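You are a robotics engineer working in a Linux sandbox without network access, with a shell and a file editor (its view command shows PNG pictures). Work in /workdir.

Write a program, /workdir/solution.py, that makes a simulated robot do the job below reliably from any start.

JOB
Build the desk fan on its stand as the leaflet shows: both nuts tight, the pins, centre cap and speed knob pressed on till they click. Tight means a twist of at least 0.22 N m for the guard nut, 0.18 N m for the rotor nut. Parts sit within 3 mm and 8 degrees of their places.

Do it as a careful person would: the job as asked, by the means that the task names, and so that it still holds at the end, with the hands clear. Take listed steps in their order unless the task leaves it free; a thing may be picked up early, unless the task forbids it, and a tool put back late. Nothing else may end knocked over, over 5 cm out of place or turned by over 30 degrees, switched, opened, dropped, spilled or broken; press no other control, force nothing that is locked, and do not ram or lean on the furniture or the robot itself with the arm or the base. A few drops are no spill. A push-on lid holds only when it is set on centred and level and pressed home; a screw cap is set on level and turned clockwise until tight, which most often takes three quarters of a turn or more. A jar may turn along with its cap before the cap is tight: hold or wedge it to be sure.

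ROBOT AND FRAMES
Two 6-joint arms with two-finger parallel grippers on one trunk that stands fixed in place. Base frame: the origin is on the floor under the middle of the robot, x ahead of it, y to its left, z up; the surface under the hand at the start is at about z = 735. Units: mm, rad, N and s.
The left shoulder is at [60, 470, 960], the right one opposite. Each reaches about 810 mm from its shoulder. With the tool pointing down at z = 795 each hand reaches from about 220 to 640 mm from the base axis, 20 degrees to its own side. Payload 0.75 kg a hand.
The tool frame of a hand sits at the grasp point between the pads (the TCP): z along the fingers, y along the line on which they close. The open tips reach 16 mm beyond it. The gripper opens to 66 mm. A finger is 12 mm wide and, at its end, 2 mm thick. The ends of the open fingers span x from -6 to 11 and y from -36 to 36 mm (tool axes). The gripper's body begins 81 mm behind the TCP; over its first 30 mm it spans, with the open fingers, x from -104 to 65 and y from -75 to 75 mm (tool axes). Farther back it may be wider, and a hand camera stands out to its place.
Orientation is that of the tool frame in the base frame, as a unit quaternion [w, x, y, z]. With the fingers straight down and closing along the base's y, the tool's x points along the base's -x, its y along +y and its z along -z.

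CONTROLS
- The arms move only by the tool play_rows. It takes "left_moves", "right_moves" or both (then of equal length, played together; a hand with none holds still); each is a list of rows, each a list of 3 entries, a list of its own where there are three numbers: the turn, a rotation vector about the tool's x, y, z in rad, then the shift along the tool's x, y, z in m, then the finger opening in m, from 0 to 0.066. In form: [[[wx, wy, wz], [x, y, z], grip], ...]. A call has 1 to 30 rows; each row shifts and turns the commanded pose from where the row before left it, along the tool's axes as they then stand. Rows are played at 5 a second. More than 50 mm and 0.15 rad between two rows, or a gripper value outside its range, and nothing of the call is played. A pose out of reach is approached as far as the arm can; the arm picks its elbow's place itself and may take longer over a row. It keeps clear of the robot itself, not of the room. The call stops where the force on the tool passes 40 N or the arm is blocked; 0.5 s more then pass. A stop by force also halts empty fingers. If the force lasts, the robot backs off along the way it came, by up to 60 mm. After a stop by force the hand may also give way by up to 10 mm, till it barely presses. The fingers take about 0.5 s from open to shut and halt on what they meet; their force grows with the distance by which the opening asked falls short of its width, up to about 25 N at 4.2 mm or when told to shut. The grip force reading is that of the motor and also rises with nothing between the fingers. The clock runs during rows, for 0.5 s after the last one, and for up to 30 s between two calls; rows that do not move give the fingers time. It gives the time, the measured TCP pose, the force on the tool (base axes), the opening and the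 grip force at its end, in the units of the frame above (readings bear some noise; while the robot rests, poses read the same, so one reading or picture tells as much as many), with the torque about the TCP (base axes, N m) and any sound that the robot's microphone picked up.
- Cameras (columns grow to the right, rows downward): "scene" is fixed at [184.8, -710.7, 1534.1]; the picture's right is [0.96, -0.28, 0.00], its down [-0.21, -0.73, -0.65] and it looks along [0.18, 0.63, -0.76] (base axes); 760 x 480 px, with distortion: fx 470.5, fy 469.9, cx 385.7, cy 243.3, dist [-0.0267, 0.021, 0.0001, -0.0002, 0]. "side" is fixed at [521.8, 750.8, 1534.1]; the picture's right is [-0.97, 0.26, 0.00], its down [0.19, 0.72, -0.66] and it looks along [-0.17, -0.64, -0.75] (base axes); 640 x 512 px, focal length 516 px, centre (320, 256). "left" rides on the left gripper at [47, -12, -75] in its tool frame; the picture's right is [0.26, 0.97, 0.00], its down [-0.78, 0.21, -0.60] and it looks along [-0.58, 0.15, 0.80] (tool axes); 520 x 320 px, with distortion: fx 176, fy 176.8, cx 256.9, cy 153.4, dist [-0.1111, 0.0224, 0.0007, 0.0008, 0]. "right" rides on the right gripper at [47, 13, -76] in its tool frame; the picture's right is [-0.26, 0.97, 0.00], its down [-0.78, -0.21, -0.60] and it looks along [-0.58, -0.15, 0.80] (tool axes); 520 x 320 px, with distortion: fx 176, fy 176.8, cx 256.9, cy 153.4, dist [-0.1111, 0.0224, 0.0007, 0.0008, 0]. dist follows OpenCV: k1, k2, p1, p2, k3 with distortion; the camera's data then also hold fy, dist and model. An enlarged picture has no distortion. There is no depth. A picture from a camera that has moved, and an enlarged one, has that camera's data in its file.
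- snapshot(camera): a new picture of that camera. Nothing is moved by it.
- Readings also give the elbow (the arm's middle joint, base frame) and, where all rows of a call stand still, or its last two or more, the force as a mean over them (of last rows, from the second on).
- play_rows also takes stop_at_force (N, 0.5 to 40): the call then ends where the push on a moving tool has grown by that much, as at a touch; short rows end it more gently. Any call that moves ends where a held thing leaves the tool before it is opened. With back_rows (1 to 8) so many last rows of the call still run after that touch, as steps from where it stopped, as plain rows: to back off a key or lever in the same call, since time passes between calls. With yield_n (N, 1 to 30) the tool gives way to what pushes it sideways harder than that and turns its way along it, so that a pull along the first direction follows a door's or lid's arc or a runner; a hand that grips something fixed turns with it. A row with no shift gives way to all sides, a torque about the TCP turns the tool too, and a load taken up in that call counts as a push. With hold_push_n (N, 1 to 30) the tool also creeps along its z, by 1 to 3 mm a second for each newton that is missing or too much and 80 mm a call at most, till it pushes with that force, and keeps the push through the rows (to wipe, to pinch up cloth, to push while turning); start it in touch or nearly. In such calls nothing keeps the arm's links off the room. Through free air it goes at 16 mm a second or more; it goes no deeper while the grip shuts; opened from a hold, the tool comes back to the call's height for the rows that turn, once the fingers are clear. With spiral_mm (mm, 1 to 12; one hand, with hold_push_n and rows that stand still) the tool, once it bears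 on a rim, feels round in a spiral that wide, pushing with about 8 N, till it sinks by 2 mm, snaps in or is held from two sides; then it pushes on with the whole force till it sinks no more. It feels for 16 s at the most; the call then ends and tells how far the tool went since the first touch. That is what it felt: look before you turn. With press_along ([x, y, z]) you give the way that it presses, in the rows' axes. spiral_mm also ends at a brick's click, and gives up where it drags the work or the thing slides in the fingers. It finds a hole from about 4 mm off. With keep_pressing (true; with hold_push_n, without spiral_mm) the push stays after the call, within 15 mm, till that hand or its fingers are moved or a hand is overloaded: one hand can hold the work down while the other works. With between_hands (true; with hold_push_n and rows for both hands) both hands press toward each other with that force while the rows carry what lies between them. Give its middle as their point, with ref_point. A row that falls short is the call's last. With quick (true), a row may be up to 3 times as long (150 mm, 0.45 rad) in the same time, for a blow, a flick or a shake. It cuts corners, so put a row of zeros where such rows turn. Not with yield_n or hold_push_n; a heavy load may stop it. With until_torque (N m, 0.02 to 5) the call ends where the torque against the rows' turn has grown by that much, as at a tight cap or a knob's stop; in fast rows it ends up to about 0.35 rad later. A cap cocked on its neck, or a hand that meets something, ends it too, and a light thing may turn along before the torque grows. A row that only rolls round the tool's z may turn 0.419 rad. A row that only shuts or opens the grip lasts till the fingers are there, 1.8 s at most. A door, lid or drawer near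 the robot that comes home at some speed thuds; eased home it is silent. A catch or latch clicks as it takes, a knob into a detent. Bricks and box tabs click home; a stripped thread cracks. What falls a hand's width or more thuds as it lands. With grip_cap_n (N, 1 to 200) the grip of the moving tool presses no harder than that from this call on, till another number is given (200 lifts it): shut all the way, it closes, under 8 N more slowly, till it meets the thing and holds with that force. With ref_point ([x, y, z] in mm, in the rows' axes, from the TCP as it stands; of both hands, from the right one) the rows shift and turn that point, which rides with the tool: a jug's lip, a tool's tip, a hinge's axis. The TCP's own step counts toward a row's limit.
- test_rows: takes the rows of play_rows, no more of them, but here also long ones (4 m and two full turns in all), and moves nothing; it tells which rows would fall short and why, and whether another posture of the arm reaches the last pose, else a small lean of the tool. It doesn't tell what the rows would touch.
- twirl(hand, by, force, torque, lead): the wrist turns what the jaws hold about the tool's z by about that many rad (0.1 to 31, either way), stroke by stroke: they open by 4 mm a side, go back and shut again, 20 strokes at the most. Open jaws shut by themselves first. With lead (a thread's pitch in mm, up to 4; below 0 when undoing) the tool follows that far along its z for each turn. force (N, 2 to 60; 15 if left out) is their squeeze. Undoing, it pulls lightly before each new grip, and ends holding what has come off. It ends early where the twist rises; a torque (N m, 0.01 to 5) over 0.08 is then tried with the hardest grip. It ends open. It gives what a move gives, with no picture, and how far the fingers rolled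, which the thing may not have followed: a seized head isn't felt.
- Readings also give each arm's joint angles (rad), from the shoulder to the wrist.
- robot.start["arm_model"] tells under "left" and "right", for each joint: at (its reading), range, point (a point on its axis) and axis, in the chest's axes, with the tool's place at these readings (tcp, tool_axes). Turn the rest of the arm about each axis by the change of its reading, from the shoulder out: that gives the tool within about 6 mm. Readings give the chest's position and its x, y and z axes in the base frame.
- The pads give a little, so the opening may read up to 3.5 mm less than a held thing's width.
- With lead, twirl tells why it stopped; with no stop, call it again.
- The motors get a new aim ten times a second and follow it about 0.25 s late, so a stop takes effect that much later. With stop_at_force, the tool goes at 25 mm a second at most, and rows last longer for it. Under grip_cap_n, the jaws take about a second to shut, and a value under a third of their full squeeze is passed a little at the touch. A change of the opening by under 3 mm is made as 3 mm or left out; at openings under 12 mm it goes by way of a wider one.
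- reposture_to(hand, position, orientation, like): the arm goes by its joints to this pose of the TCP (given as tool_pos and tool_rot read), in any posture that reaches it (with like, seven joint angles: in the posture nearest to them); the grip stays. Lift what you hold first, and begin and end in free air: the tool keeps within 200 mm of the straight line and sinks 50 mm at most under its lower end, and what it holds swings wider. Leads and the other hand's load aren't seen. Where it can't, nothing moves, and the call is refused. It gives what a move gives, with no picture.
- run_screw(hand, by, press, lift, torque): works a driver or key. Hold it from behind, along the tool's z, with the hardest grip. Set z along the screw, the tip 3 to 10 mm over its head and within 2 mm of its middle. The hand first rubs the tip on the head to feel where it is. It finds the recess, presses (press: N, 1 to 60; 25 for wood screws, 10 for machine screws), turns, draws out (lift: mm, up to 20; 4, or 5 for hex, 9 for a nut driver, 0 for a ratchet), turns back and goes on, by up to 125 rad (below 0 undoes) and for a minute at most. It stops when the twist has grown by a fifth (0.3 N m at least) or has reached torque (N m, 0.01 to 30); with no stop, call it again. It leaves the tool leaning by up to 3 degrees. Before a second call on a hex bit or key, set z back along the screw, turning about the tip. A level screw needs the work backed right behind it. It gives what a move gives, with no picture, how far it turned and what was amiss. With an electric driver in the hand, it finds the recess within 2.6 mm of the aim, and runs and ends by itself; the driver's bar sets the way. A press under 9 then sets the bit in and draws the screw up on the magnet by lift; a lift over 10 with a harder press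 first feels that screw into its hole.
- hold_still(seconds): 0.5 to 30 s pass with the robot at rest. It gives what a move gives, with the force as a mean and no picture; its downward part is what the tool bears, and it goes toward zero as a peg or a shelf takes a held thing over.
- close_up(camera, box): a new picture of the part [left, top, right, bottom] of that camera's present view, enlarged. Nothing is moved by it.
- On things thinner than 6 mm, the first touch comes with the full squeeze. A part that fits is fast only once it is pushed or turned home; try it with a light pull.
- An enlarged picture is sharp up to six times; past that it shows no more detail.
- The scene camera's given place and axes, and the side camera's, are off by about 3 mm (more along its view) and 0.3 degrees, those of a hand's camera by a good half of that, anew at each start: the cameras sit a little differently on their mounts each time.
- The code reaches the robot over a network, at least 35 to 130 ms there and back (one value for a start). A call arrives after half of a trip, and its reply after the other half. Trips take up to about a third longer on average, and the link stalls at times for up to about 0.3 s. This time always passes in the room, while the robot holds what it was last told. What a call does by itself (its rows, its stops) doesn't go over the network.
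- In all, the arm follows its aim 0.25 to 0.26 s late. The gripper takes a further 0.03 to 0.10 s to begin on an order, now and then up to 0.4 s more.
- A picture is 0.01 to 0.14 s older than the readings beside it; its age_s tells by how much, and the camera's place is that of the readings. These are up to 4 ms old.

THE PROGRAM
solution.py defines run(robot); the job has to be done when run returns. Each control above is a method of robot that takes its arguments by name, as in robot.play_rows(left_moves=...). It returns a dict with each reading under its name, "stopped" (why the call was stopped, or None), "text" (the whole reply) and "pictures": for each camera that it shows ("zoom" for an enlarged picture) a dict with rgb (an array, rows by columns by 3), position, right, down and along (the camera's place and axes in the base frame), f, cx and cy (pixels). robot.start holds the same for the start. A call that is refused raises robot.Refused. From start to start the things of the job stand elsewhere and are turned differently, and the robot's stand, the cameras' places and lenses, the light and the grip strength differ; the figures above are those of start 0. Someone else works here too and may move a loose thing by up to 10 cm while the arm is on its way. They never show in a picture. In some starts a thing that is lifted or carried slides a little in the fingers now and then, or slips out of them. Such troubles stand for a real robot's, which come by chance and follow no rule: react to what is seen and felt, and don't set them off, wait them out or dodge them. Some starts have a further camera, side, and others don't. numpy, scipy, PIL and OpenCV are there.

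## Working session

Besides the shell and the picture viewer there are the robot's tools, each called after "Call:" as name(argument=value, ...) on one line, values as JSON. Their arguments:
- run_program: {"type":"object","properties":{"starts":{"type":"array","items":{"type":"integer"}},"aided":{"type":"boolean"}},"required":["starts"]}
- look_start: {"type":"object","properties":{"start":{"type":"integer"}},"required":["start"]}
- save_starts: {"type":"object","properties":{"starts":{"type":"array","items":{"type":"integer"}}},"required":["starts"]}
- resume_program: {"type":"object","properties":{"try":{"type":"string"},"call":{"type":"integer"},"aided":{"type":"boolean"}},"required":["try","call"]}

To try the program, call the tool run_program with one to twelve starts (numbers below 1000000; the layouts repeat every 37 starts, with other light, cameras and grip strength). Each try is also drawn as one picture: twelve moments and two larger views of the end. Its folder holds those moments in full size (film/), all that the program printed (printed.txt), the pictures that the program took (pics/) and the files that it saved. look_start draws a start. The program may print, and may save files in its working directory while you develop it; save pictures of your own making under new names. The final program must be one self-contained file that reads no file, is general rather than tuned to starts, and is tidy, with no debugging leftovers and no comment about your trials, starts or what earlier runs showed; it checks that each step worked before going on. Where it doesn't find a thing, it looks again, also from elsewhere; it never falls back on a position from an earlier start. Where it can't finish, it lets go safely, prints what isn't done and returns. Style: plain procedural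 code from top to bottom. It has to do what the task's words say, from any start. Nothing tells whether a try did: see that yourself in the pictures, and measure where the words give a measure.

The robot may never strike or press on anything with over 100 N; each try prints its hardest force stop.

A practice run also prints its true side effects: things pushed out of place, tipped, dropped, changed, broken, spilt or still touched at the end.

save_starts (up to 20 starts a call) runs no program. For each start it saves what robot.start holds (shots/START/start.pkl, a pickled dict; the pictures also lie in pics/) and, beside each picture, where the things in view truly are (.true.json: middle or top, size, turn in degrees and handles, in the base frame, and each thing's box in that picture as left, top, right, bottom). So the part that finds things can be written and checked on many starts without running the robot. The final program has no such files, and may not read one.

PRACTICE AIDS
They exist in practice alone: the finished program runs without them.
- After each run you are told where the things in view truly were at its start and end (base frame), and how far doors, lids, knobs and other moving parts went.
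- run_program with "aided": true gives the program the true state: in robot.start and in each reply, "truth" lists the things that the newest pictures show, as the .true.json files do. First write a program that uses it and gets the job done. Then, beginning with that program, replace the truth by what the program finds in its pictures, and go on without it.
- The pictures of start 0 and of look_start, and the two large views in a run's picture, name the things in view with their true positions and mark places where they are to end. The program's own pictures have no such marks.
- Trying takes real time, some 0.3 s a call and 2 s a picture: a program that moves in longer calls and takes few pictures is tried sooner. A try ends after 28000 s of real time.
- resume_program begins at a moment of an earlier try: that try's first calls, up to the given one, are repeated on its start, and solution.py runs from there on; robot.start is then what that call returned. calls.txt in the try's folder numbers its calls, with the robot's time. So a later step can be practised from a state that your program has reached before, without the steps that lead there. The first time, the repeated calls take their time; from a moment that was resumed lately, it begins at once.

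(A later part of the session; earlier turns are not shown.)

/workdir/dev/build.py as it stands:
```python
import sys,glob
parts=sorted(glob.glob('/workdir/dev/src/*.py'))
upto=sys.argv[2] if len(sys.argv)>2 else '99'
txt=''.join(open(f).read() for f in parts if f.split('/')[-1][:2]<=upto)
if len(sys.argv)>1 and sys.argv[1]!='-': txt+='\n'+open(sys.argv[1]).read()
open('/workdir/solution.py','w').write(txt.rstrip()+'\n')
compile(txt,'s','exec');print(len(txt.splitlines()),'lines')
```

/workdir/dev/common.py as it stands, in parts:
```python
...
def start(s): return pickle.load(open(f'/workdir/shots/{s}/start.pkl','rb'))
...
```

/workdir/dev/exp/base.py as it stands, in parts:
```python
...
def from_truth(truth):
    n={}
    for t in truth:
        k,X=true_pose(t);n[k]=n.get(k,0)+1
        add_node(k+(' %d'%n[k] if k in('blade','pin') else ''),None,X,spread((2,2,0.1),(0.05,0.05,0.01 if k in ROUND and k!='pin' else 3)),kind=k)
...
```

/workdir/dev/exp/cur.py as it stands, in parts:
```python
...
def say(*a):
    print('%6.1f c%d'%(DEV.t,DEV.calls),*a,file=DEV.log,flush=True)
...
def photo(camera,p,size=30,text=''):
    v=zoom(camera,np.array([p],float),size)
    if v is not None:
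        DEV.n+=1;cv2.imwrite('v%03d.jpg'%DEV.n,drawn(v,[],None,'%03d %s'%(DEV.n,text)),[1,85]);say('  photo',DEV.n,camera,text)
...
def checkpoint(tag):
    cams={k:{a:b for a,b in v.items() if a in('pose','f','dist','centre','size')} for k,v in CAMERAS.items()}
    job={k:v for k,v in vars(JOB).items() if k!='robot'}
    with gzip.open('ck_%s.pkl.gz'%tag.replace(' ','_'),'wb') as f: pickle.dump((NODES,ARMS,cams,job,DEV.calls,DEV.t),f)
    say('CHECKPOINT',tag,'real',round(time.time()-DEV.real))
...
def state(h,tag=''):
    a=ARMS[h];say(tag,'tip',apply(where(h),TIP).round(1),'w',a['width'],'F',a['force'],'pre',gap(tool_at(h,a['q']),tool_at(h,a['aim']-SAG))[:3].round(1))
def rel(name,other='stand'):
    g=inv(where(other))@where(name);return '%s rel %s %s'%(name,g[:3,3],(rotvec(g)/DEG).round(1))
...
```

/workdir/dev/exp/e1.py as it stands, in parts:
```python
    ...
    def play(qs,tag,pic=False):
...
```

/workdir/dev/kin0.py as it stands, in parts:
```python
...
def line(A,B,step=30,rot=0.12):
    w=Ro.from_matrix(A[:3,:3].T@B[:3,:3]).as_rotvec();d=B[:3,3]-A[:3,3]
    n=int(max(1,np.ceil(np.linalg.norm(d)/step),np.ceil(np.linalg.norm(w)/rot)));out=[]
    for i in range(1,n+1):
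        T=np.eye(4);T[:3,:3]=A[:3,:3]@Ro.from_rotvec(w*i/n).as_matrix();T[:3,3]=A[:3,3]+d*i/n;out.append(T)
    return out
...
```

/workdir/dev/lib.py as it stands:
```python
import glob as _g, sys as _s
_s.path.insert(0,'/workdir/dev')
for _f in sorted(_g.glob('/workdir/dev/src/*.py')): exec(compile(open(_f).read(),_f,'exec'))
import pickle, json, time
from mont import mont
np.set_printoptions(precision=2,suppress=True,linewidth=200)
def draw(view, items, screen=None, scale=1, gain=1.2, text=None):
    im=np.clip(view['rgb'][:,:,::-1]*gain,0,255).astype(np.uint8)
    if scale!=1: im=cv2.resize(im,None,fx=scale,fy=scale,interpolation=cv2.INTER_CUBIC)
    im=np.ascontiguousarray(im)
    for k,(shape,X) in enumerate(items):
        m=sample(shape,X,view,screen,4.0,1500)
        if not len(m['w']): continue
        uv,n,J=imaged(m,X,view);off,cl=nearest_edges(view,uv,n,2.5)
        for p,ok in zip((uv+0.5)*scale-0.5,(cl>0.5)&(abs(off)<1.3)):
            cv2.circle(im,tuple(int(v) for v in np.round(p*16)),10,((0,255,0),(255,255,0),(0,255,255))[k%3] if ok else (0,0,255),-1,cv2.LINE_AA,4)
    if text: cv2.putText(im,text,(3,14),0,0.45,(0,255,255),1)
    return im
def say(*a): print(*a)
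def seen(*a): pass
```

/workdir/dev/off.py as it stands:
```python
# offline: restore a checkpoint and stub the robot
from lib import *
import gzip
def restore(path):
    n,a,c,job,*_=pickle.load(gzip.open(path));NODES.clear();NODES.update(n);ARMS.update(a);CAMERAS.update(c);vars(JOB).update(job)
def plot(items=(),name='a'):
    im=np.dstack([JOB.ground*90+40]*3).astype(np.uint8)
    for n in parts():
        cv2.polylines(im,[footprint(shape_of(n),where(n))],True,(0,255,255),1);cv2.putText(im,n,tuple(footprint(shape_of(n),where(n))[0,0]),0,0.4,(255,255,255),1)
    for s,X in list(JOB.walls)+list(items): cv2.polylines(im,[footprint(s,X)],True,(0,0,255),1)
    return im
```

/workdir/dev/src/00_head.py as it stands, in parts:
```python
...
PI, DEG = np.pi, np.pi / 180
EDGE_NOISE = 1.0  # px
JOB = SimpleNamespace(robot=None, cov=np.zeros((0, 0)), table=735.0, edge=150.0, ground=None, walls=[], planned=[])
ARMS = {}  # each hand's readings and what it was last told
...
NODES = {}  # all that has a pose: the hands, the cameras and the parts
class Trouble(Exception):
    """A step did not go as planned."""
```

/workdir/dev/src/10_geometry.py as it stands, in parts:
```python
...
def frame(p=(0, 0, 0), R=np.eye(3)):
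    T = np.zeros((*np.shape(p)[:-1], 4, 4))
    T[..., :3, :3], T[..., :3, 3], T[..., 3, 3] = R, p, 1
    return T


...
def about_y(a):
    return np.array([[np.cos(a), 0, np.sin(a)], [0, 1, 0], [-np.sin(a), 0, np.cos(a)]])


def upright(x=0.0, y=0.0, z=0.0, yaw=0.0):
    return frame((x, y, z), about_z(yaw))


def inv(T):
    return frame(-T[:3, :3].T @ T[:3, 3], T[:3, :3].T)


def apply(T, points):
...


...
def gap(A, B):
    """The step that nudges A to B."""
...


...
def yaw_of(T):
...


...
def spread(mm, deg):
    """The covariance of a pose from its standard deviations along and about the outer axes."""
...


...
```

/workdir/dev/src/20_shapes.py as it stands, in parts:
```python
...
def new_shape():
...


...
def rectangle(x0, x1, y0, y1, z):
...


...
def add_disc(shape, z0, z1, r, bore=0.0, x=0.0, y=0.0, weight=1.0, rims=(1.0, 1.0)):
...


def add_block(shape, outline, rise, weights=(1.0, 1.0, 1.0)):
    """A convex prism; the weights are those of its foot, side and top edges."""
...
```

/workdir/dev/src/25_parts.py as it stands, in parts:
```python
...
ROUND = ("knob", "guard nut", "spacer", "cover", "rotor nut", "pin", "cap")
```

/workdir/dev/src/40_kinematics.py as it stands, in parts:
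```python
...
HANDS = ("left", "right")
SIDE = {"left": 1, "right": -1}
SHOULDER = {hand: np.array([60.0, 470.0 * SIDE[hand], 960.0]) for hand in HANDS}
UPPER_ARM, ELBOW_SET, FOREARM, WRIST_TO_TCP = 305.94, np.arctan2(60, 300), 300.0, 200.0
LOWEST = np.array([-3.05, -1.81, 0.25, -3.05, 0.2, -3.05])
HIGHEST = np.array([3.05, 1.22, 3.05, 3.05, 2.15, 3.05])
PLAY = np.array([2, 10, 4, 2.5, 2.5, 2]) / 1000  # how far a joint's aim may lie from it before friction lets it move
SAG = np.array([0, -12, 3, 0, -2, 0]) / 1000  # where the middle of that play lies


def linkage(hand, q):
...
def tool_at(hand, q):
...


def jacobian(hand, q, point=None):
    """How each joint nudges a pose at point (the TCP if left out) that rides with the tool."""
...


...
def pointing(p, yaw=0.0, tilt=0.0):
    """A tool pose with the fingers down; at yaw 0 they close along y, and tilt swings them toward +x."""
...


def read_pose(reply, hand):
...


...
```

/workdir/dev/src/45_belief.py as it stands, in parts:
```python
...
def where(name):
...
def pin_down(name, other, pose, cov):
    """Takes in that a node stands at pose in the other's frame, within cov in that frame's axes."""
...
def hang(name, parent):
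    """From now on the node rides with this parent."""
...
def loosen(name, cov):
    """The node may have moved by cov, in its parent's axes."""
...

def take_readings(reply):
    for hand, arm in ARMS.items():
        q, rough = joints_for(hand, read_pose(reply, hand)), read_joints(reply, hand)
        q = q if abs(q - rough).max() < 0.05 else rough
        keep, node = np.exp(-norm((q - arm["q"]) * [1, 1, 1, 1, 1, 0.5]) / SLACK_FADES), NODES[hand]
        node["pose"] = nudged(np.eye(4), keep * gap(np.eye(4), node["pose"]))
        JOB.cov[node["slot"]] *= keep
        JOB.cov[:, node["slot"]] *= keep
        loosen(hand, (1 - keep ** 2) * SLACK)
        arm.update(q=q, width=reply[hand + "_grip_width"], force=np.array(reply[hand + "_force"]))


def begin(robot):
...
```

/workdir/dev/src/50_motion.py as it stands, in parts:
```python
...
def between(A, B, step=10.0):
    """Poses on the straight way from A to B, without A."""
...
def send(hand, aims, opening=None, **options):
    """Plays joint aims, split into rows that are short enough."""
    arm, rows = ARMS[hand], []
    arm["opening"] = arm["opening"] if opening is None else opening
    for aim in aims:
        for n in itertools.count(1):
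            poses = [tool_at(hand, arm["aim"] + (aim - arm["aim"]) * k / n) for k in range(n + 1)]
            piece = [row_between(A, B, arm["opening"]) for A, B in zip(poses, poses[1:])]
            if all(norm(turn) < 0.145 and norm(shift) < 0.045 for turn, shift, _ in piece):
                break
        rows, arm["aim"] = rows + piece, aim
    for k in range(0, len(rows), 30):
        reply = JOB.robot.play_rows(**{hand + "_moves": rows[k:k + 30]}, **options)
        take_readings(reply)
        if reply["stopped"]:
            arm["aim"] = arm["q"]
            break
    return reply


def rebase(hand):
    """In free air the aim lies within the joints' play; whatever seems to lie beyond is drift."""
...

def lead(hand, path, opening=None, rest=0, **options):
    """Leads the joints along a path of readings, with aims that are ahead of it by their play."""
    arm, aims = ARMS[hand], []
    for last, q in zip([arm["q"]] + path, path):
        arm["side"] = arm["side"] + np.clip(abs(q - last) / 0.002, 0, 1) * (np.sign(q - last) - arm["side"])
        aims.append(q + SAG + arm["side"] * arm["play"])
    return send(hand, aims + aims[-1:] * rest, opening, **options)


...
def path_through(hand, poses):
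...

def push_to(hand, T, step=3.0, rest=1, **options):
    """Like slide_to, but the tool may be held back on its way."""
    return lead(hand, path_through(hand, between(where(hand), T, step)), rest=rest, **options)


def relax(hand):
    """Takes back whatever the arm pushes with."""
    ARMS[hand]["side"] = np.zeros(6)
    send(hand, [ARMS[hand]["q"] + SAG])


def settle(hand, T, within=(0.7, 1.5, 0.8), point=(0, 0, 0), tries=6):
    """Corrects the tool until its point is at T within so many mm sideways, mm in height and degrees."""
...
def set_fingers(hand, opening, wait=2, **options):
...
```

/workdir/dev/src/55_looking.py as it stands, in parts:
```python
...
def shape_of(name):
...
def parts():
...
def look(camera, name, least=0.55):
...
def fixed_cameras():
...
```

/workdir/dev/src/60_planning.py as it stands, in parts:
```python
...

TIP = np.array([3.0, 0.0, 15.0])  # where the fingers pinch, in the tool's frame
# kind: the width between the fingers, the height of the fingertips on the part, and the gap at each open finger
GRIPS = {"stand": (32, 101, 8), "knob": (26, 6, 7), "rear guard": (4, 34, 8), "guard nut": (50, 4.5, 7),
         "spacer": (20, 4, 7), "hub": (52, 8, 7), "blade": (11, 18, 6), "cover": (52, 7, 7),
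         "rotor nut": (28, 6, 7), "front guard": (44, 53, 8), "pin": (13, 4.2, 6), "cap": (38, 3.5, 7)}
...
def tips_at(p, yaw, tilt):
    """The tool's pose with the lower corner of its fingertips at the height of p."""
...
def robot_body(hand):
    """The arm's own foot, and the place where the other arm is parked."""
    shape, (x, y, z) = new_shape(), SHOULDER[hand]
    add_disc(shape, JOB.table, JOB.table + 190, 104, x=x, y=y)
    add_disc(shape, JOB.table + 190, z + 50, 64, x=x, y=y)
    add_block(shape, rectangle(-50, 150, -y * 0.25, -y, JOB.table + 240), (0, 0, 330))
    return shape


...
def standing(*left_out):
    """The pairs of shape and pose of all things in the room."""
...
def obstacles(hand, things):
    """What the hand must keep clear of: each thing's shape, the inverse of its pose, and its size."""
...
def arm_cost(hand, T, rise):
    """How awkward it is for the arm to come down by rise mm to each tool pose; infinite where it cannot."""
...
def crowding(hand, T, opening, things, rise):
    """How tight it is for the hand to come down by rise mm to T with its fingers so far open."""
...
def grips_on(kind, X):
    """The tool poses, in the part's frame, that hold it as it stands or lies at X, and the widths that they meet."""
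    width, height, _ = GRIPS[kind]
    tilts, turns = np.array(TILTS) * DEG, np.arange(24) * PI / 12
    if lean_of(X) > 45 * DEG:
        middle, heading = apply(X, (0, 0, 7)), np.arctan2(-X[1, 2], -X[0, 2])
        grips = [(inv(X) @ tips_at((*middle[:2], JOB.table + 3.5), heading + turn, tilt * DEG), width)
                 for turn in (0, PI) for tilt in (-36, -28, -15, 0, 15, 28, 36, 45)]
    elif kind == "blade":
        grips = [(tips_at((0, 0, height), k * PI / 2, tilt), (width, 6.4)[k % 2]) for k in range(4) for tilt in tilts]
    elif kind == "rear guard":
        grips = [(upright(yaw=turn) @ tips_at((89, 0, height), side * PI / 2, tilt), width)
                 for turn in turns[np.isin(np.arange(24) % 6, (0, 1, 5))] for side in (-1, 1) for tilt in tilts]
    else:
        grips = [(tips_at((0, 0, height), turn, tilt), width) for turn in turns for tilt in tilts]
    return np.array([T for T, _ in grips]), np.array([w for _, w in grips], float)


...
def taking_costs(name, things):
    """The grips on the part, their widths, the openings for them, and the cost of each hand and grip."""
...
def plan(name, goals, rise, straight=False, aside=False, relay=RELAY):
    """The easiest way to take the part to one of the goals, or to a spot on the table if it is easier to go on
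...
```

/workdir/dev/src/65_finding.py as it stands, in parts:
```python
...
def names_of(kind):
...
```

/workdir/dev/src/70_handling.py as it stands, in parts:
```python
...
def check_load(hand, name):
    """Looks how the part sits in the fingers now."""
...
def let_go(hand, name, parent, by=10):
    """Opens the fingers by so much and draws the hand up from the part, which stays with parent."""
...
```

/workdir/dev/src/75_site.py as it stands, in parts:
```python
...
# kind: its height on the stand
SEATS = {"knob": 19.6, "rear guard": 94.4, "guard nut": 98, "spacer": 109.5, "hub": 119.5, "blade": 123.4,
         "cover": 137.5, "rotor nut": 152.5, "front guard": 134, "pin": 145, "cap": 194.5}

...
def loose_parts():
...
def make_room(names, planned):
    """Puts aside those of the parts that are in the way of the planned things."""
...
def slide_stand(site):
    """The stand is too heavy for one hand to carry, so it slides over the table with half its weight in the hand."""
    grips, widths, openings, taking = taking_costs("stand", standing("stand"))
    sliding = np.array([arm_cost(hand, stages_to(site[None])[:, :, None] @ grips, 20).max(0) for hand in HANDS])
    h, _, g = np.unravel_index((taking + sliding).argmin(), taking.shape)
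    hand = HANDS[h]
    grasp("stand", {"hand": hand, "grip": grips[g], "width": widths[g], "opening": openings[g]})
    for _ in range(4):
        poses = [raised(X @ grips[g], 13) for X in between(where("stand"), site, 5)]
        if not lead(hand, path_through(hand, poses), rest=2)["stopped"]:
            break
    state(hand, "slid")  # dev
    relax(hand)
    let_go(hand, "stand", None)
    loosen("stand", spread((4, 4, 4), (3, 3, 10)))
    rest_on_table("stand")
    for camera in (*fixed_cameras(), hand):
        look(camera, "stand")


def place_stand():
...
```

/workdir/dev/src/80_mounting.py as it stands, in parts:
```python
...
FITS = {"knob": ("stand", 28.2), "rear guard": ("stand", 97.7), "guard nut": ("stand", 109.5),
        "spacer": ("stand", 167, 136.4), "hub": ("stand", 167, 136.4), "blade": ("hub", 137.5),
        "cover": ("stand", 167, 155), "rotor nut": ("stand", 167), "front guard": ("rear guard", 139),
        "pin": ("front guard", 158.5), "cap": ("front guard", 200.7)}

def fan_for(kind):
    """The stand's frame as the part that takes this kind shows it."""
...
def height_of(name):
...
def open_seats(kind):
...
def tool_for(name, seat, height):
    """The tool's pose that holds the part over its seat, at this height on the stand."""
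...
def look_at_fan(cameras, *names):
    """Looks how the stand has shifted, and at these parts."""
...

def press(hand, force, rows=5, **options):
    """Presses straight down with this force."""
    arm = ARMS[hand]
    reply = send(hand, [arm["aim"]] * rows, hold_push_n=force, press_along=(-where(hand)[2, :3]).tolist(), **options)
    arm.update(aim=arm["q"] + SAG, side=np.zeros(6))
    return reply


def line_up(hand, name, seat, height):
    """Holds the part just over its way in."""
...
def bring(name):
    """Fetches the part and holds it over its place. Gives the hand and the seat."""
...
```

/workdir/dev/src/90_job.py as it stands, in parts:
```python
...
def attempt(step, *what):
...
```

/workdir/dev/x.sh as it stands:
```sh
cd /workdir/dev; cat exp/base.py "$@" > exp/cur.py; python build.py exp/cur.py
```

```bash
cd /workdir/dev/src; python - <<'E'
import re
def sub(f,a,b):
    s=open(f).read();assert s.count(a)==1,(f,a,s.count(a));open(f,'w').write(s.replace(a,b))
sub('00_head.py','walls=[], planned=[])','walls=[], planned=[],\n                      clicks=0, tried=[])')
sub('40_kinematics.py','# where the middle of that play lies\n','# where the middle of that play lies\nSTIFFNESS = np.array([70, 250, 300, 20, 100, 5])  # N m / rad\n')
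sub('45_belief.py','''def take_readings(reply):
''','''def take_readings(reply):
    JOB.clicks += any(line.startswith("heard") and "snap" in line for line in reply["text"].split("\\n"))
''')
sub('45_belief.py','''force=np.array(reply[hand + "_force"]))''','''force=np.array(reply[hand + "_force"]),
                   twist=read_pose(reply, hand)[:3, 2] @ reply[hand + "_torque"])''')
sub('50_motion.py','''def lead(hand, path, opening=None, rest=0, **options):
    """Leads the joints along a path of readings, with aims that are ahead of it by their play."""
    arm, aims = ARMS[hand], []
    for last, q in zip([arm["q"]] + path, path):
        arm["side"] = arm["side"] + np.clip(abs(q - last) / 0.002, 0, 1) * (np.sign(q - last) - arm["side"])
        aims.append(q + SAG + arm["side"] * arm["play"])
    return send(hand, aims + aims[-1:] * rest, opening, **options)
''','''def lead(hand, path, opening=None, rest=0):
    """Leads the joints along a path of readings, with aims that are ahead of it by their play."""
    arm, aims = ARMS[hand], []
    for last, q in zip([arm["q"]] + path, path):
        arm["side"] = arm["side"] + np.clip(abs(q - last) / 0.002, 0, 1) * (np.sign(q - last) - arm["side"])
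        aims.append(q + SAG + arm["side"] * arm["play"])
    return send(hand, aims + aims[-1:] * rest, opening)
''')
sub('50_motion.py','''    if reply["stopped"]:
        raise Trouble(f"the {hand} arm was stopped: {reply['stopped']}")
    return reply
''','''    if reply["stopped"]:
        raise Trouble(f"the {hand} arm was stopped: {reply['stopped']}")
    if "out of reach" in reply["text"] and norm(gap(tool_at(hand, arm["q"]), tool_at(hand, path[-1]))[:3]) > 5:
        raise Trouble(f"the {hand} arm fell short")
''')
sub('50_motion.py','''def push_to(hand, T, step=3.0, rest=1, **options):
    """Like slide_to, but the tool may be held back on its way."""
    return lead(hand, path_through(hand, between(where(hand), T, step)), rest=rest, **options)


def relax(hand):
    """Takes back whatever the arm pushes with."""
    ARMS[hand]["side"] = np.zeros(6)
    send(hand, [ARMS[hand]["q"] + SAG])
''','''def push_to(hand, T, step=3.0):
    """Like slide_to, but the tool may be held back on its way."""
    lead(hand, path_through(hand, between(where(hand), T, step)), rest=1)


def bear(hand, force, point=TIP):
    """Makes the soft joints press this point of the tool straight down with so many N, and with nothing else."""
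    arm = ARMS[hand]
    twist = -force * jacobian(hand, arm["q"], apply(tool_at(hand, arm["q"]), point))[2] / 1000 / STIFFNESS
    arm["side"] = np.clip(2 * twist / PLAY, -1, 1)
    aim = arm["q"] + SAG + arm["side"] * arm["play"] + twist
    rows = 1 + int(norm(gap(tool_at(hand, arm["aim"]), tool_at(hand, aim))[:3]) / 6)
    send(hand, [*np.linspace(arm["aim"], aim, rows + 1)[1:], aim])
''')
sub('60_planning.py','''TIP = np.array([3.0, 0.0, 15.0])  # where the fingers pinch, in the tool's frame
''','')
sub('40_kinematics.py','LOWEST =','''TIP = np.array([3.0, 0.0, 15.0])  # where the fingers pinch, in the tool's frame
LOWEST =''')
sub('60_planning.py','''    """The arm's own foot, and the place where the other arm is parked."""
    shape, (x, y, z) = new_shape(), SHOULDER[hand]
    add_disc(shape, JOB.table, JOB.table + 190, 104, x=x, y=y)
    add_disc(shape, JOB.table + 190, z + 50, 64, x=x, y=y)
''','''    """The robot's platform, the arm's own foot, and the place where the other arm is parked."""
    shape, (x, y, z) = new_shape(), SHOULDER[hand]
    add_block(shape, rectangle(-100, 182, -600, 600, z - 228), (0, 0, 100))
    add_disc(shape, z - 128, z - 50, 110, x=x, y=y)
    add_disc(shape, z - 50, z + 50, 62, x=x, y=y)
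''')
sub('75_site.py','''SEATS = {"knob": 19.6, "rear guard": 94.4, "guard nut": 98, "spacer": 109.5, "hub": 119.5, "blade": 123.4,
         "cover": 137.5, "rotor nut": 152.5, "front guard": 134, "pin": 145, "cap": 194.5}''','''SEATS = {"knob": 19.3, "rear guard": 94.6, "guard nut": 98.3, "spacer": 110.8, "hub": 120.9, "blade": 125,
         "cover": 139.2, "rotor nut": 153.8, "front guard": 134.3, "pin": 145.3, "cap": 194.8}''')
sub('80_mounting.py','"blade": ("hub", 137.5)','"blade": ("hub", 138.9)')
sub('80_mounting.py','("front guard", 158.5), "cap": ("front guard", 200.7)','("front guard", 158.8), "cap": ("front guard", 201)')
sub('80_mounting.py','''def press(hand, force, rows=5, **options):
    """Presses straight down with this force."""
    arm = ARMS[hand]
    reply = send(hand, [arm["aim"]] * rows, hold_push_n=force, press_along=(-where(hand)[2, :3]).tolist(), **options)
    arm.update(aim=arm["q"] + SAG, side=np.zeros(6))
    return reply
''','''def feel_round(hand):
    """Feels in a spiral for the way in."""
    arm = ARMS[hand]
    if not send(hand, [arm["aim"]] * 5, hold_push_n=8, spiral_mm=3, press_along=(-where(hand)[2, :3]).tolist())["stopped"]:
        send(hand, [arm["aim"]] * 8, hold_push_n=1, press_along=(-where(hand)[2, :3]).tolist())
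    arm.update(aim=arm["q"] + SAG, side=np.zeros(6))
''')
sub('75_site.py','relax(hand)','bear(hand, 0)')
sub('90_job.py','relax(hand)','bear(hand, 0)')
E
grep -n "def tips_at" -A4 60_planning.py; cd /workdir; cat > /tmp/t1.py <<'E'
import sys;sys.path.insert(0,'/workdir/dev')
from off import *
for run,ck in (('020_start0','front_guard'),):
    restore(f'/workdir/runs/{run}/ck_{ck}.pkl.gz')
    for name in names_of('pin')+['cap']:
        kind=NODES[name]['kind'];t=time.time()
        way=plan(name,fan_for(kind)@open_seats(kind),FITS[kind][1]-SEATS[kind]+15)
        print(name,where(name)[:3,3],way['hand'],'%.2f'%way['cost'],way['final'],way['goal'][:3,3],(np.arccos(-np.array([(where(name) @ way["grip"])[2, 2], (way["goal"] @ way["grip"])[2, 2]])) / DEG).round(),round(time.time()-t,1))
    cv2.imwrite('/workdir/view/a.png',plot())
E
python /tmp/t1.py
```

```text
11:def tips_at(p, yaw, tilt):
12-    """The tool's pose with the lower corner of its fingertips at the height of p."""
13-    return pointing(np.add(p, (0, 0, 4 * abs(np.sin(tilt)))), yaw, tilt) @ frame(-TIP)
14-
15-
pin 1 [ 224.96 -367.06  741.45] left inf True [282.23  98.01 880.4 ] [ 36. 127.] 1.8
pin 2 [ 297.3  -438.63  741.45] right 2.87 True [319.89 -98.41 880.63] [36. 55.] 1.7
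pin 3 [ 378.23 -166.    741.41] right 2.89 True [319.89 -98.41 880.63] [36. 55.] 1.7
pin 4 [ 455.22 -433.99  741.45] right 3.32 True [319.89 -98.41 880.63] [36. 55.] 1.9
cap [329.76 330.31 735.  ] left 0.37 True [301.03  -0.15 930.02] [0. 0.] 0.4
```

```bash
cd /workdir; cat > dev/feas.py <<'E'
import sys;sys.path.insert(0,'/workdir/dev')
from off import *
exec(open('/workdir/dev/exp/base.py').read().split("KIND=")[1].split("def run(")[0].join(["KIND=",""]))
def load(s):
    NODES.clear();JOB.cov=np.zeros((0,0));JOB.walls=[];JOB.planned=[]
    st=pickle.load(open(f'/workdir/shots/{s}/start.pkl','rb'))
    begin(SimpleNamespace(start=st))
    T={}
    for f in _g.glob(f'/workdir/shots/{s}/pics/*.true.json'):
        for t in json.load(open(f))['things']: T[t['name'],tuple(t['centre'])]=t
    from_truth(list(T.values()))
import glob as _g
if __name__=='__main__':
  for s in range(20):
    load(s);out=[]
    for n in loose_parts():
        c=taking_costs(n,standing(n))[3].min()
        if c>3.5: X=where(n);out.append('%s %s h%d c%.1f'%(n,X[:2,3].round(),np.arctan2(-X[1,2],-X[0,2])/DEG,c))
    print(s,len(loose_parts()),out)
E
export OMP_NUM_THREADS=1; time python dev/feas.py
```

```text
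0 15 ['pin 3 [ 223. -367.] h66 cinf']
1 15 []
2 15 []
3 15 []
4 15 []
5 15 []
6 15 []
7 15 ['hub [625. -18.] h-180 cinf']
8 15 []
9 15 []
10 15 []
11 15 ['pin 4 [220.  32.] h-88 cinf']
12 15 []
13 15 []
14 15 ['pin 3 [ 230. -143.] h74 cinf']
15 15 []
16 15 []
17 15 ['pin 3 [ 226. -331.] h-56 c7.5', 'pin 4 [ 230. -393.] h-64 cinf']
18 15 []
19 15 []
real	0m15.555s
user	0m15.323s
sys	0m0.100s
```

```bash
cd /workdir; python - <<'E'
def sub(f,a,b):
    f='/workdir/dev/src/'+f;s=open(f).read();assert s.count(a)==1,(f,a,s.count(a));open(f,'w').write(s.replace(a,b))
sub('60_planning.py','''        grips = [(inv(X) @ tips_at((*middle[:2], JOB.table + 3.5), heading + turn, tilt * DEG), width)
                 for turn in (0, PI) for tilt in (-36, -28, -15, 0, 15, 28, 36, 45)]''','''        grips = [(upright(yaw=roll * DEG) @ inv(X) @ tips_at((*middle[:2], JOB.table + 3.5), heading + turn, tilt * DEG), width)
                 for turn in (0, PI) for tilt in (-36, -28, -15, 0, 15, 28, 36, 45) for roll in (0, -11, 11)]''')
E
cat > /tmp/t2.py <<'E'
import sys;sys.path.insert(0,'/workdir/dev')
from feas import *
load(7);n='hub'
grips,w,o,c=taking_costs(n,standing(n));X=where(n)
for h in HANDS:
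    a=arm_cost(h,X@grips,35);ok=np.flatnonzero(np.isfinite(a))
    for g in ok: print(h,g,round(np.arccos(-(X@grips[g])[2,2])/DEG),round(a[g],2),crowding(h,X@grips[g],66,obstacles(h,standing()),35),crowding(h,X@grips[g],66,obstacles(h,[(shape_of(n),X)]),35))
for p in parts(): print(p,where(p)[:2,3].round(),end='; ')
E
export OMP_NUM_THREADS=1; python /tmp/t2.py; python dev/feas.py | grep -v "\[\]"
```

```text
right 89 47 2.43 inf 0
right 94 47 2.64 inf 0
stand [ 608. -153.]; rear guard [656. 176.]; spacer [336. -68.]; hub [625. -18.]; blade 1 [ 367. -173.]; blade 2 [ 484. -306.]; blade 3 [ 289. -467.]; blade 4 [ 427. -396.]; cover [342.  98.]; front guard [ 586. -459.]; guard nut [260.  -6.]; rotor nut [516.  18.]; pin 1 [ 355. -255.]; pin 2 [ 452. -486.]; pin 3 [ 374. -468.]; pin 4 [ 348. -505.]; 0 15 ['pin 3 [ 223. -367.] h66 c4.0']
7 15 ['hub [625. -18.] h-180 cinf']
```

```bash
cd /workdir/dev; cat > exp/e13.py <<'E'
def snap(h,name,tag):
    p=where(name)[:3,3]
    for c in (*fixed_cameras(),h): photo(c,p,35 if 'guard' not in name.split()[1:] else 120,tag)
def finish(h,name,seat):
    kind=NODES[name]['kind'];base=FITS[kind][0]
    bear(h,0);let_go(h,name,base);loosen(name,spread((0.5,0.5,2),1));look_at_fan([*fixed_cameras(),h],name);say('DONE',rel(name));snap(h,name,'done')
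    pin_down(name,base,inv(where(base))@fan_for(kind)@seat,spread((0.4,0.4,1),(0.7,0.7,1e3 if kind in ROUND else 1.5)))
def clickon(name):
    h,seat=bring(name);kind=NODES[name]['kind'];gate=FITS[kind][1];pt=NODES[name]['pose'][:3,3]
    line_up(h,name,seat,gate);push_to(h,tool_for(name,seat,gate-4),2);state(h,'pushed');say(rel(name));n=JOB.clicks
    for f in (3,6,9):
        bear(h,f,pt);state(h,'bear %d'%f);say(rel(name))
    snap(h,name,'borne')
    if height_of(name)>gate-2: feel_round(h);state(h,'spiral');say(rel(name))
    for f in (12,16,20,24,28):
        if JOB.clicks>n: break
        bear(h,f,pt);state(h,'bear %d'%f);say(rel(name))
    check_load(h,name);say('load',rel(name))
    finish(h,name,seat)
def enter(h,name,seat,gate):
    if height_of(name)<gate-2: return
    line_up(h,name,seat,gate);push_to(h,tool_for(name,seat,max(gate-5,seat[2,3]-3)),2);state(h,'pushed');say(rel(name))
    if height_of(name)>gate-2: bear(h,5,NODES[name]['pose'][:3,3]);state(h,'bear');say(rel(name))
    if height_of(name)>gate-2: feel_round(h);state(h,'spiral');say(rel(name))
def puton(name):
    h,seat=bring(name);kind=NODES[name]['kind']
    for gate in FITS[kind][1:]: enter(h,name,seat,gate)
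    push_to(h,tool_for(name,seat,seat[2,3]-2),3);state(h,'down');say(rel(name))
    finish(h,name,seat)
def roll(h,by,step,**kw):
    a=ARMS[h];n=max(1,int(np.ceil(abs(by)/step)));e=np.eye(6)[5]*-SIDE[h]
    r=JOB.robot.play_rows(**{h+'_moves':[[[0,0,by/n],[0,0,0],a['opening']/1000]]*n},**kw);take_readings(r)
    a['aim']=a['q'].copy() if r['stopped'] else a['aim']+e*by
    return r
def screw(name,low):
    h,seat=bring(name);kind=NODES[name]['kind'];a=ARMS[h];s=-SIDE[h]
    line_up(h,name,seat,FITS[kind][1]);push_to(h,tool_for(name,seat,FITS[kind][1]-6),2);state(h,'pushed');say(rel(name))
    width=GRIPS[kind][0]
    for k in range(14):
        force=14 if height_of(name)<seat[2,3]+2.5 else 4
        bear(h,force,(0,0,15));state(h,'bear')
        q0=a['q'][5];r=roll(h,2.85-s*a['q'][5],0.2,until_torque=0.15);ended=r['stopped']
        say('stroke',k,round(s*(a['q'][5]-q0),2),bool(ended),round(a['twist'],2),rel(name));state(h)
        if ended:
            bear(h,force,(0,0,15));say('twist',round(a['twist'],2))
            for j in range(30):
                if 2.95-s*a['q'][5]<0.05 or a['twist']>1.0: break
                q0=a['q'][5];r=roll(h,0.05,0.025);say('  more',round(s*(a['q'][5]-q0),3),round(a['twist'],2),a['force'])
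                if j%4==3: loosen('stand',spread((3,3,0),(0,0,8)));look('scene','stand');say(rel('stand',None))
        bear(h,0)
        set_fingers(h,width+12,2);hang(name,'stand');rebase(h)
        roll(h,-2.85-s*a['q'][5],0.41);rebase(h)
        loosen(name,spread((0.3,0.3,2),0.5));loosen('stand',spread((2,2,0),(0,0,4)));look_at_fan([h,*fixed_cameras()],name);say('NUT',rel(name),rel('stand',None))
        if ended or k==13: break
        T=fan_for(kind)@frame((0,0,height_of(name)+GRIPS[kind][1]-1+15));T[:3,:3]=T[:3,:3]@pointing((0,0,0),yaw_of(inv(T)@where(h)@frame(R=about_y(PI))))[:3,:3]
        ok=settle(h,T,(0.8,1,1),(0,0,0),4);say('regrip',ok,gap(where(h),T)[:3])
        set_fingers(h,0,3);hang(name,h)
    snap(h,name,'screwed');hang(name,h);finish(h,name,seat)
def one(name):
        if name=='stand': place_stand()
        elif name=='room': make_room([n for n in loose_parts() if n!='rear guard'],JOB.planned)
        elif name.split()[0] in('knob','pin','cap'): clickon(name)
        elif name.endswith('nut'): screw(name,0)
        else: puton(name)
def build(steps):
    for name in steps:
        say('=====',name);attempt(one,name);checkpoint(name)
def main(robot):
    if robot.start['time']>500:
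        restore(robot,'/workdir/runs/020_start0/ck_front_guard.pkl.gz');build([*names_of('pin')[::-1],'cap'])
    else:
        restore(robot,'/workdir/runs/020_start9/ck_stand.pkl.gz');build(['knob','room','rear guard','guard nut'])
E
./x.sh exp/e13.py; grep CHECKPOINT ../runs/020_start9/log.txt | head -2; tail -2 ../runs/020_start0/calls.txt | cut -c1-200
```

```text
1918 lines
  36.7 c65 CHECKPOINT survey real 67
 138.8 c136 CHECKPOINT stand real 167
1117 951.0 s close_up
1118 951.2 s close_up
```

Call:
resume_program(try="020_start9", call=136, aided=true)

```text
start 9: the program ran to its end; ended at 412 s after 297 calls; force stops 0; side effects: none; picture: runs/023_start9/film.png
truly, at the start (base frame, mm): fan stand middle [535.0, 23.0, 818.0], turned -13.0 degrees; rear guard middle [673.0, 284.0, 757.0], turned -176.0 degrees; brass spacer middle [409.0, -67.0, 740.0], turned -65.0 degrees; rotor hub middle [490.0, 313.0, 744.0], turned 31.0 degrees; fan blade middle [385.0, 1.0, 748.0], turned -19.0 degrees; fan blade middle [356.0, -301.0, 748.0], turned -21.0 degrees; fan blade middle [644.0, -409.0, 748.0], turned 1.0 degrees; fan blade middle [437.0, -217.0, 748.0], turned -114.0 degrees; hub cover middle [467.0, 218.0, 742.0], turned 153.0 degrees; front guard middle [599.0, -250.0, 768.0], turned -87.0 degrees; guard nut middle [401.0, 76.0, 741.0], turned 97.0 degrees; rotor nut middle [448.0, 410.0, 745.0], turned 32.0 degrees; guard pin middle [382.0, -121.0, 742.0], turned -51.0 degrees; guard pin middle [440.0, -277.0, 742.0], turned 2.0 degrees; guard pin middle [318.0, -380.0, 742.0], turned 106.0 degrees; guard pin middle [427.0, -332.0, 742.0], turned -113.0 degrees
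truly, at the end (base frame, mm): fan stand middle [369.0, 7.0, 818.0], turned -1.0 degrees; rear guard middle [370.0, 42.0, 852.0], turned -178.0 degrees; brass spacer middle [477.0, -137.0, 740.0], turned -65.0 degrees; rotor hub middle [490.0, 313.0, 744.0], turned 31.0 degrees; fan blade middle [376.0, 332.0, 748.0], turned 72.0 degrees; fan blade middle [356.0, -301.0, 748.0], turned -21.0 degrees; fan blade middle [644.0, -409.0, 748.0], turned 1.0 degrees; fan blade middle [437.0, -217.0, 748.0], turned -114.0 degrees; hub cover middle [467.0, 218.0, 742.0], turned 153.0 degrees; front guard middle [599.0, -250.0, 768.0], turned -87.0 degrees; guard nut middle [370.0, 42.0, 841.0], turned -2.0 degrees; rotor nut middle [448.0, 410.0, 745.0], turned 32.0 degrees; guard pin middle [382.0, -121.0, 742.0], turned -51.0 degrees; guard pin middle [440.0, -277.0, 742.0], turned 2.0 degrees; guard pin middle [318.0, -380.0, 742.0], turned 106.0 degrees; guard pin middle [427.0, -332.0, 742.0], turned -113.0 degrees
```

Call:
resume_program(try="020_start0", call=1035, aided=true)

```text
start 0: the program ran to its end; ended at 1200 s after 339 calls; force stops 1, the hardest at 40 N; side effects: none; picture: runs/024_start0/film.png
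truly, at the start (base frame, mm): fan stand middle [450.0, 25.0, 818.0], turned -94.0 degrees; rear guard middle [512.0, 266.0, 757.0], turned -5.0 degrees; brass spacer middle [333.0, 172.0, 740.0], turned -119.0 degrees; rotor hub middle [255.0, 195.0, 744.0], turned -121.0 degrees; fan blade middle [299.0, -197.0, 748.0], turned 170.0 degrees; fan blade middle [242.0, -32.0, 748.0], turned 174.0 degrees; fan blade middle [267.0, -298.0, 748.0], turned 94.0 degrees; fan blade middle [345.0, -300.0, 748.0], turned -135.0 degrees; hub cover middle [338.0, 239.0, 742.0], turned 80.0 degrees; front guard middle [502.0, -240.0, 768.0], turned 81.0 degrees; guard nut middle [270.0, 80.0, 741.0], turned -67.0 degrees; rotor nut middle [401.0, 478.0, 745.0], turned -86.0 degrees; guard pin middle [356.0, -120.0, 742.0], turned -12.0 degrees; guard pin middle [294.0, -439.0, 742.0], turned -80.0 degrees; guard pin middle [223.0, -367.0, 742.0], turned -114.0 degrees; guard pin middle [453.0, -434.0, 742.0], turned -142.0 degrees
truly, at the end (base frame, mm): fan stand middle [326.0, -16.0, 818.0], turned 58.0 degrees; rear guard middle [296.0, 3.0, 852.0], turned -124.0 degrees; brass spacer middle [296.0, 2.0, 851.0], turned 155.0 degrees; rotor hub middle [296.0, 3.0, 865.0], turned -124.0 degrees; fan blade middle [261.0, 32.0, 873.0], turned 146.0 degrees; fan blade middle [325.0, 38.0, 873.0], turned 56.0 degrees; fan blade middle [331.0, -27.0, 873.0], turned -34.0 degrees; fan blade middle [266.0, -33.0, 873.0], turned -124.0 degrees; hub cover middle [296.0, 3.0, 881.0], turned 55.0 degrees; front guard middle [296.0, 2.0, 904.0], turned 146.0 degrees; guard nut middle [296.0, 3.0, 839.0], turned -169.0 degrees; rotor nut middle [296.0, 3.0, 899.0], turned 29.0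 degrees; guard pin middle [198.0, -17.0, 880.0], turned -101.0 degrees; guard pin middle [276.0, 101.0, 880.0], turned 66.0 degrees; guard pin middle [394.0, 22.0, 880.0], turned 9.0 degrees; guard pin middle [315.0, -95.0, 880.0], turned -59.0 degrees
```

```bash
cd /workdir; W=150 RUN=024 dev/G 0 "=====" 200 | sed 's/^ *[0-9.]* c[0-9]* //' | paste -sd' ' | sed 's/ \(=====\|PLAN\|grip\|lined\|pushed\|bear\|spiral\|load\|DONE\|TROUBLE\|GONE\|  <\)/\n\1/g' | cut -c1-190
```

```text
===== pin 4
PLAN pin 4 right cost 3.30 True [320. -98. 881.] tilt [37. 55.]
grip pin 4 11.2 [-0.5   0.84  0.25]
lined up True pin 4 rel [-67.93  70.51 161.2 ] [ -0.4  -0.4 -31.9]
pushed tip [319.7 -98.3 898.3] w 11.3 F [-6.1 -5.6  4.5] pre [ 1.4 -0.2 -6.1] pin 4 rel [-68.16  70.72 155.73] [  0.   -0.1 -31.5]
bear 3 tip [319.5 -98.1 897. ] w 11.3 F [-2.2 -1.2  8.1] pre [ -2.6  -4.3 -11.7] pin 4 rel [-67.93  70.78 154.41] [ -0.1   0.3 -31.2]
bear 6 tip [318.9 -99.2 894. ] w 11.3 F [-1.3  0.1  9.9] pre [ -3.9  -5.9 -15.3] pin 4 rel [-68.1   72.01 151.45] [ -0.3   1.2 -30.2]
bear 9 tip [ 318.8 -100.3  892. ] w 11.3 F [-0.2  1.  16.1] pre [ -6.   -8.6 -21.1] pin 4 rel [-68.79  72.91 149.42] [ -0.8   2.1 -29.4]
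  < play_rows None ['heard: snap']
bear 12 tip [ 318.  -103.8  887.2] w 11.3 F [-2.   0.  17.7] pre [ -6.6  -9.4 -23.2] pin 4 rel [-70.2   76.39 144.61] [ -0.7   3.7 -27.9]
load pin 4 rel [-71.05  77.11 145.25] [ -1.    3.2 -28. ]
DONE pin 4 rel [-68.91  71.85 145.73] [ -1.1  -0.1 -27.2]
===== pin 3
PLAN pin 3 right cost 2.90 True [203. -19. 881.] tilt [36. 55.]
  < play_rows stopped in row 4 (right hand): the held thing left the tool; the commanded pose is now the measured one []
grip pin 3 0.0 [-2.13 -0.76 -3.47]
TROUBLE the fingers did not close on the pin 3
GONE ['pin 3'] MISSING []
PLAN pin 3 right cost 3.18 True [203. -19. 881.] tilt [37. 54.]
grip pin 3 11.3 [-0.9   1.39  1.24]
lined up False pin 3 rel [ 73.6   66.58 161.14] [  -0.2    0.2 -136.7]
pushed tip [202.6 -15.3 902.4] w 11.3 F [-0.8  0.   3.5] pre [ 1.2 -3.  -8.6] pin 3 rel [ 74.92  65.23 156.36] [   0.    -0.3 -136.7]
bear 3 tip [202.1 -16.9 897. ] w 11.3 F [ 1.2 -4.2  2.9] pre [-1.6 -2.3 -8.2] pin 3 rel [ 74.45  66.97 150.99] [   0.5    0.3 -137.2]
bear 6 tip [202.2 -17.5 896.3] w 11.3 F [ 1.3 -2.6 13.2] pre [ -3.7  -6.2 -17.8] pin 3 rel [ 74.11  67.34 150.27] [   0.9    0.1 -137.7]
bear 9 tip [202.1 -18.3 895.1] w 11.3 F [ 1.1 -4.  15.6] pre [ -5.   -8.8 -22.4] pin 3 rel [ 73.98  68.16 149.11] [   2.1   -0.  -138.5]
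  < play_rows None ['heard: snap']
bear 12 tip [200.8 -21.2 890.7] w 11.3 F [ 1.6 -0.6 17.7] pre [ -5.7  -9.6 -24.2] pin 3 rel [ 73.68  71.35 144.72] [   3.9    0.3 -139.7]
load pin 3 rel [ 73.42  70.95 144.62] [   2.9   -0.5 -140.1]
DONE pin 3 rel [ 72.12  67.24 145.27] [  -1.8   -1.9 -139.3]
===== pin 2
PLAN pin 2 right cost 8.44 False [475. -15. 741.] tilt [30. 30.]
grip pin 2 11.5 [-0.83 -0.47  1.09]
PLAN pin 2 left cost 3.35 True [280.  97. 880.] tilt [37. 55.]
grip pin 2 11.3 [ 0.17 -0.21  1.71]
lined up True pin 2 rel [ 69.04 -75.08 160.32] [  0.2  -0.2 118.5]
pushed tip [280.8  95.6 898.6] w 11.3 F [-2.6  2.3  4.2] pre [-2.4  0.6 -7.9] pin 2 rel [ 67.84 -74.88 155.92] [  0.1  -0.4 118.7]
bear 3 tip [280.6  95.9 897.4] w 11.3 F [-0.3 -1.5  5.3] pre [ -2.8   4.  -11.5] pin 2 rel [ 68.19 -75.11 154.71] [ -0.2   0.  118.6]
bear 6 tip [280.5  96.7 893.8] w 11.3 F [ 3.  -4.4  7.1] pre [ -4.5   6.  -14.1] pin 2 rel [ 68.7  -75.86 151.21] [ -0.6   1.  118.1]
bear 9 tip [279.5  98.8 891.3] w 11.3 F [-1.8 -1.4 14.3] pre [ -5.1   7.4 -19.6] pin 2 rel [ 70.58 -77.19 148.71] [ -0.8   2.4 117. ]
  < play_rows None ['heard: snap']
bear 12 tip [278.5 102.6 885.6] w 11.3 F [-0.4 -0.2 15.6] pre [ -6.5   8.6 -20.7] pin 2 rel [ 73.47 -80.06 143.01] [ -2.    4.  115.8]
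load pin 2 rel [ 73.42 -79.89 143.4 ] [  1.1   1.4 116. ]
DONE pin 2 rel [ 69.47 -75.73 145.66] [  1.5  -0.5 117.3]
===== pin 1
PLAN pin 1 right cost 13.00 False [500. -65. 741.] tilt [11. 11.]
grip pin 1 11.5 [1.   0.56 0.1 ]
PLAN pin 1 left cost 6.39 True [397.  23. 881.] tilt [37. 54.]
grip pin 1 11.5 [-2.52  0.03  0.18]
lined up True pin 1 rel [-72.53 -70.1  160.07] [-0.2 -0.1 58.4]
pushed tip [397.   22.7 895.1] w 11.5 F [ 4.8 -4.9  4.5] pre [ 0.1  0.8 -7.4] pin 1 rel [-72.56 -70.62 154.04] [ 0.5 -0.3 58.6]
bear 3 tip [396.5  22.7 890.5] w 11.5 F [11.1 -8.1  9.4] pre [  0.6   3.9 -13.6] pin 1 rel [-72.09 -70.41 149.45] [ 0.5 -0.  58.5]
  < play_rows None ['heard: snap']
bear 6 tip [396.2  22.3 886.6] w 11.5 F [ 1.3 -3.3 11.8] pre [  1.1   8.  -22.3] pin 1 rel [-72.15 -69.99 145.56] [-0.3  0.9 58.2]
bear 9 tip [396.6  22.6 884.9] w 11.5 F [ 2.2 -4.  19.2] pre [  1.1  10.8 -32. ] pin 1 rel [-72.4  -70.63 143.86] [-1.1  2.1 58. ]
load pin 1 rel [-72.41 -70.67 143.86] [-1.   1.8 58. ]
DONE pin 1 rel [-73.03 -70.48 144.86] [ 0.   1.6 58.3]
===== cap
PLAN cap left cost 0.31 True [299.   4. 930.] tilt [0. 0.]
grip cap 36.9 [-0.09 -0.74  0.73]
lined up True cap rel [ -0.04  -2.29 203.69] [ -0.2   0.1 178.5]
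pushed tip [298.9   2.8 940.9] w 36.9 F [  8.2 -13.9   3.6] pre [-2.   1.1 -0.1] cap rel [ -0.68  -0.84 202.45] [  0.7  -0.4 178.5]
bear 3 tip [299.    2.8 940.5] w 36.9 F [ 0.6 -2.3  6.3] pre [ -0.4   2.4 -13.7] cap rel [ -0.71  -0.84 202.07] [  0.8  -0.4 178.5]
bear 6 tip [299.    3.  939.9] w 36.9 F [ 2.1 -3.3 10.3] pre [ -0.5   3.  -17.6] cap rel [ -0.66  -0.96 201.48] [  0.8  -0.3 178.5]
  < play_rows None ['heard: snap']
bear 9 tip [299.1   3.3 933.9] w 36.9 F [ 2.9 -3.8 12.6] pre [ -0.8   3.5 -16.3] cap rel [ -0.54  -1.38 195.46] [  0.1   0.3 178.3]
load cap rel [ -0.47  -1.45 195.57] [ -0.4   0.7 178.1]
DONE cap rel [  0.29  -2.07 195.63] [ -0.    0.  179.5] end; real 1856
```

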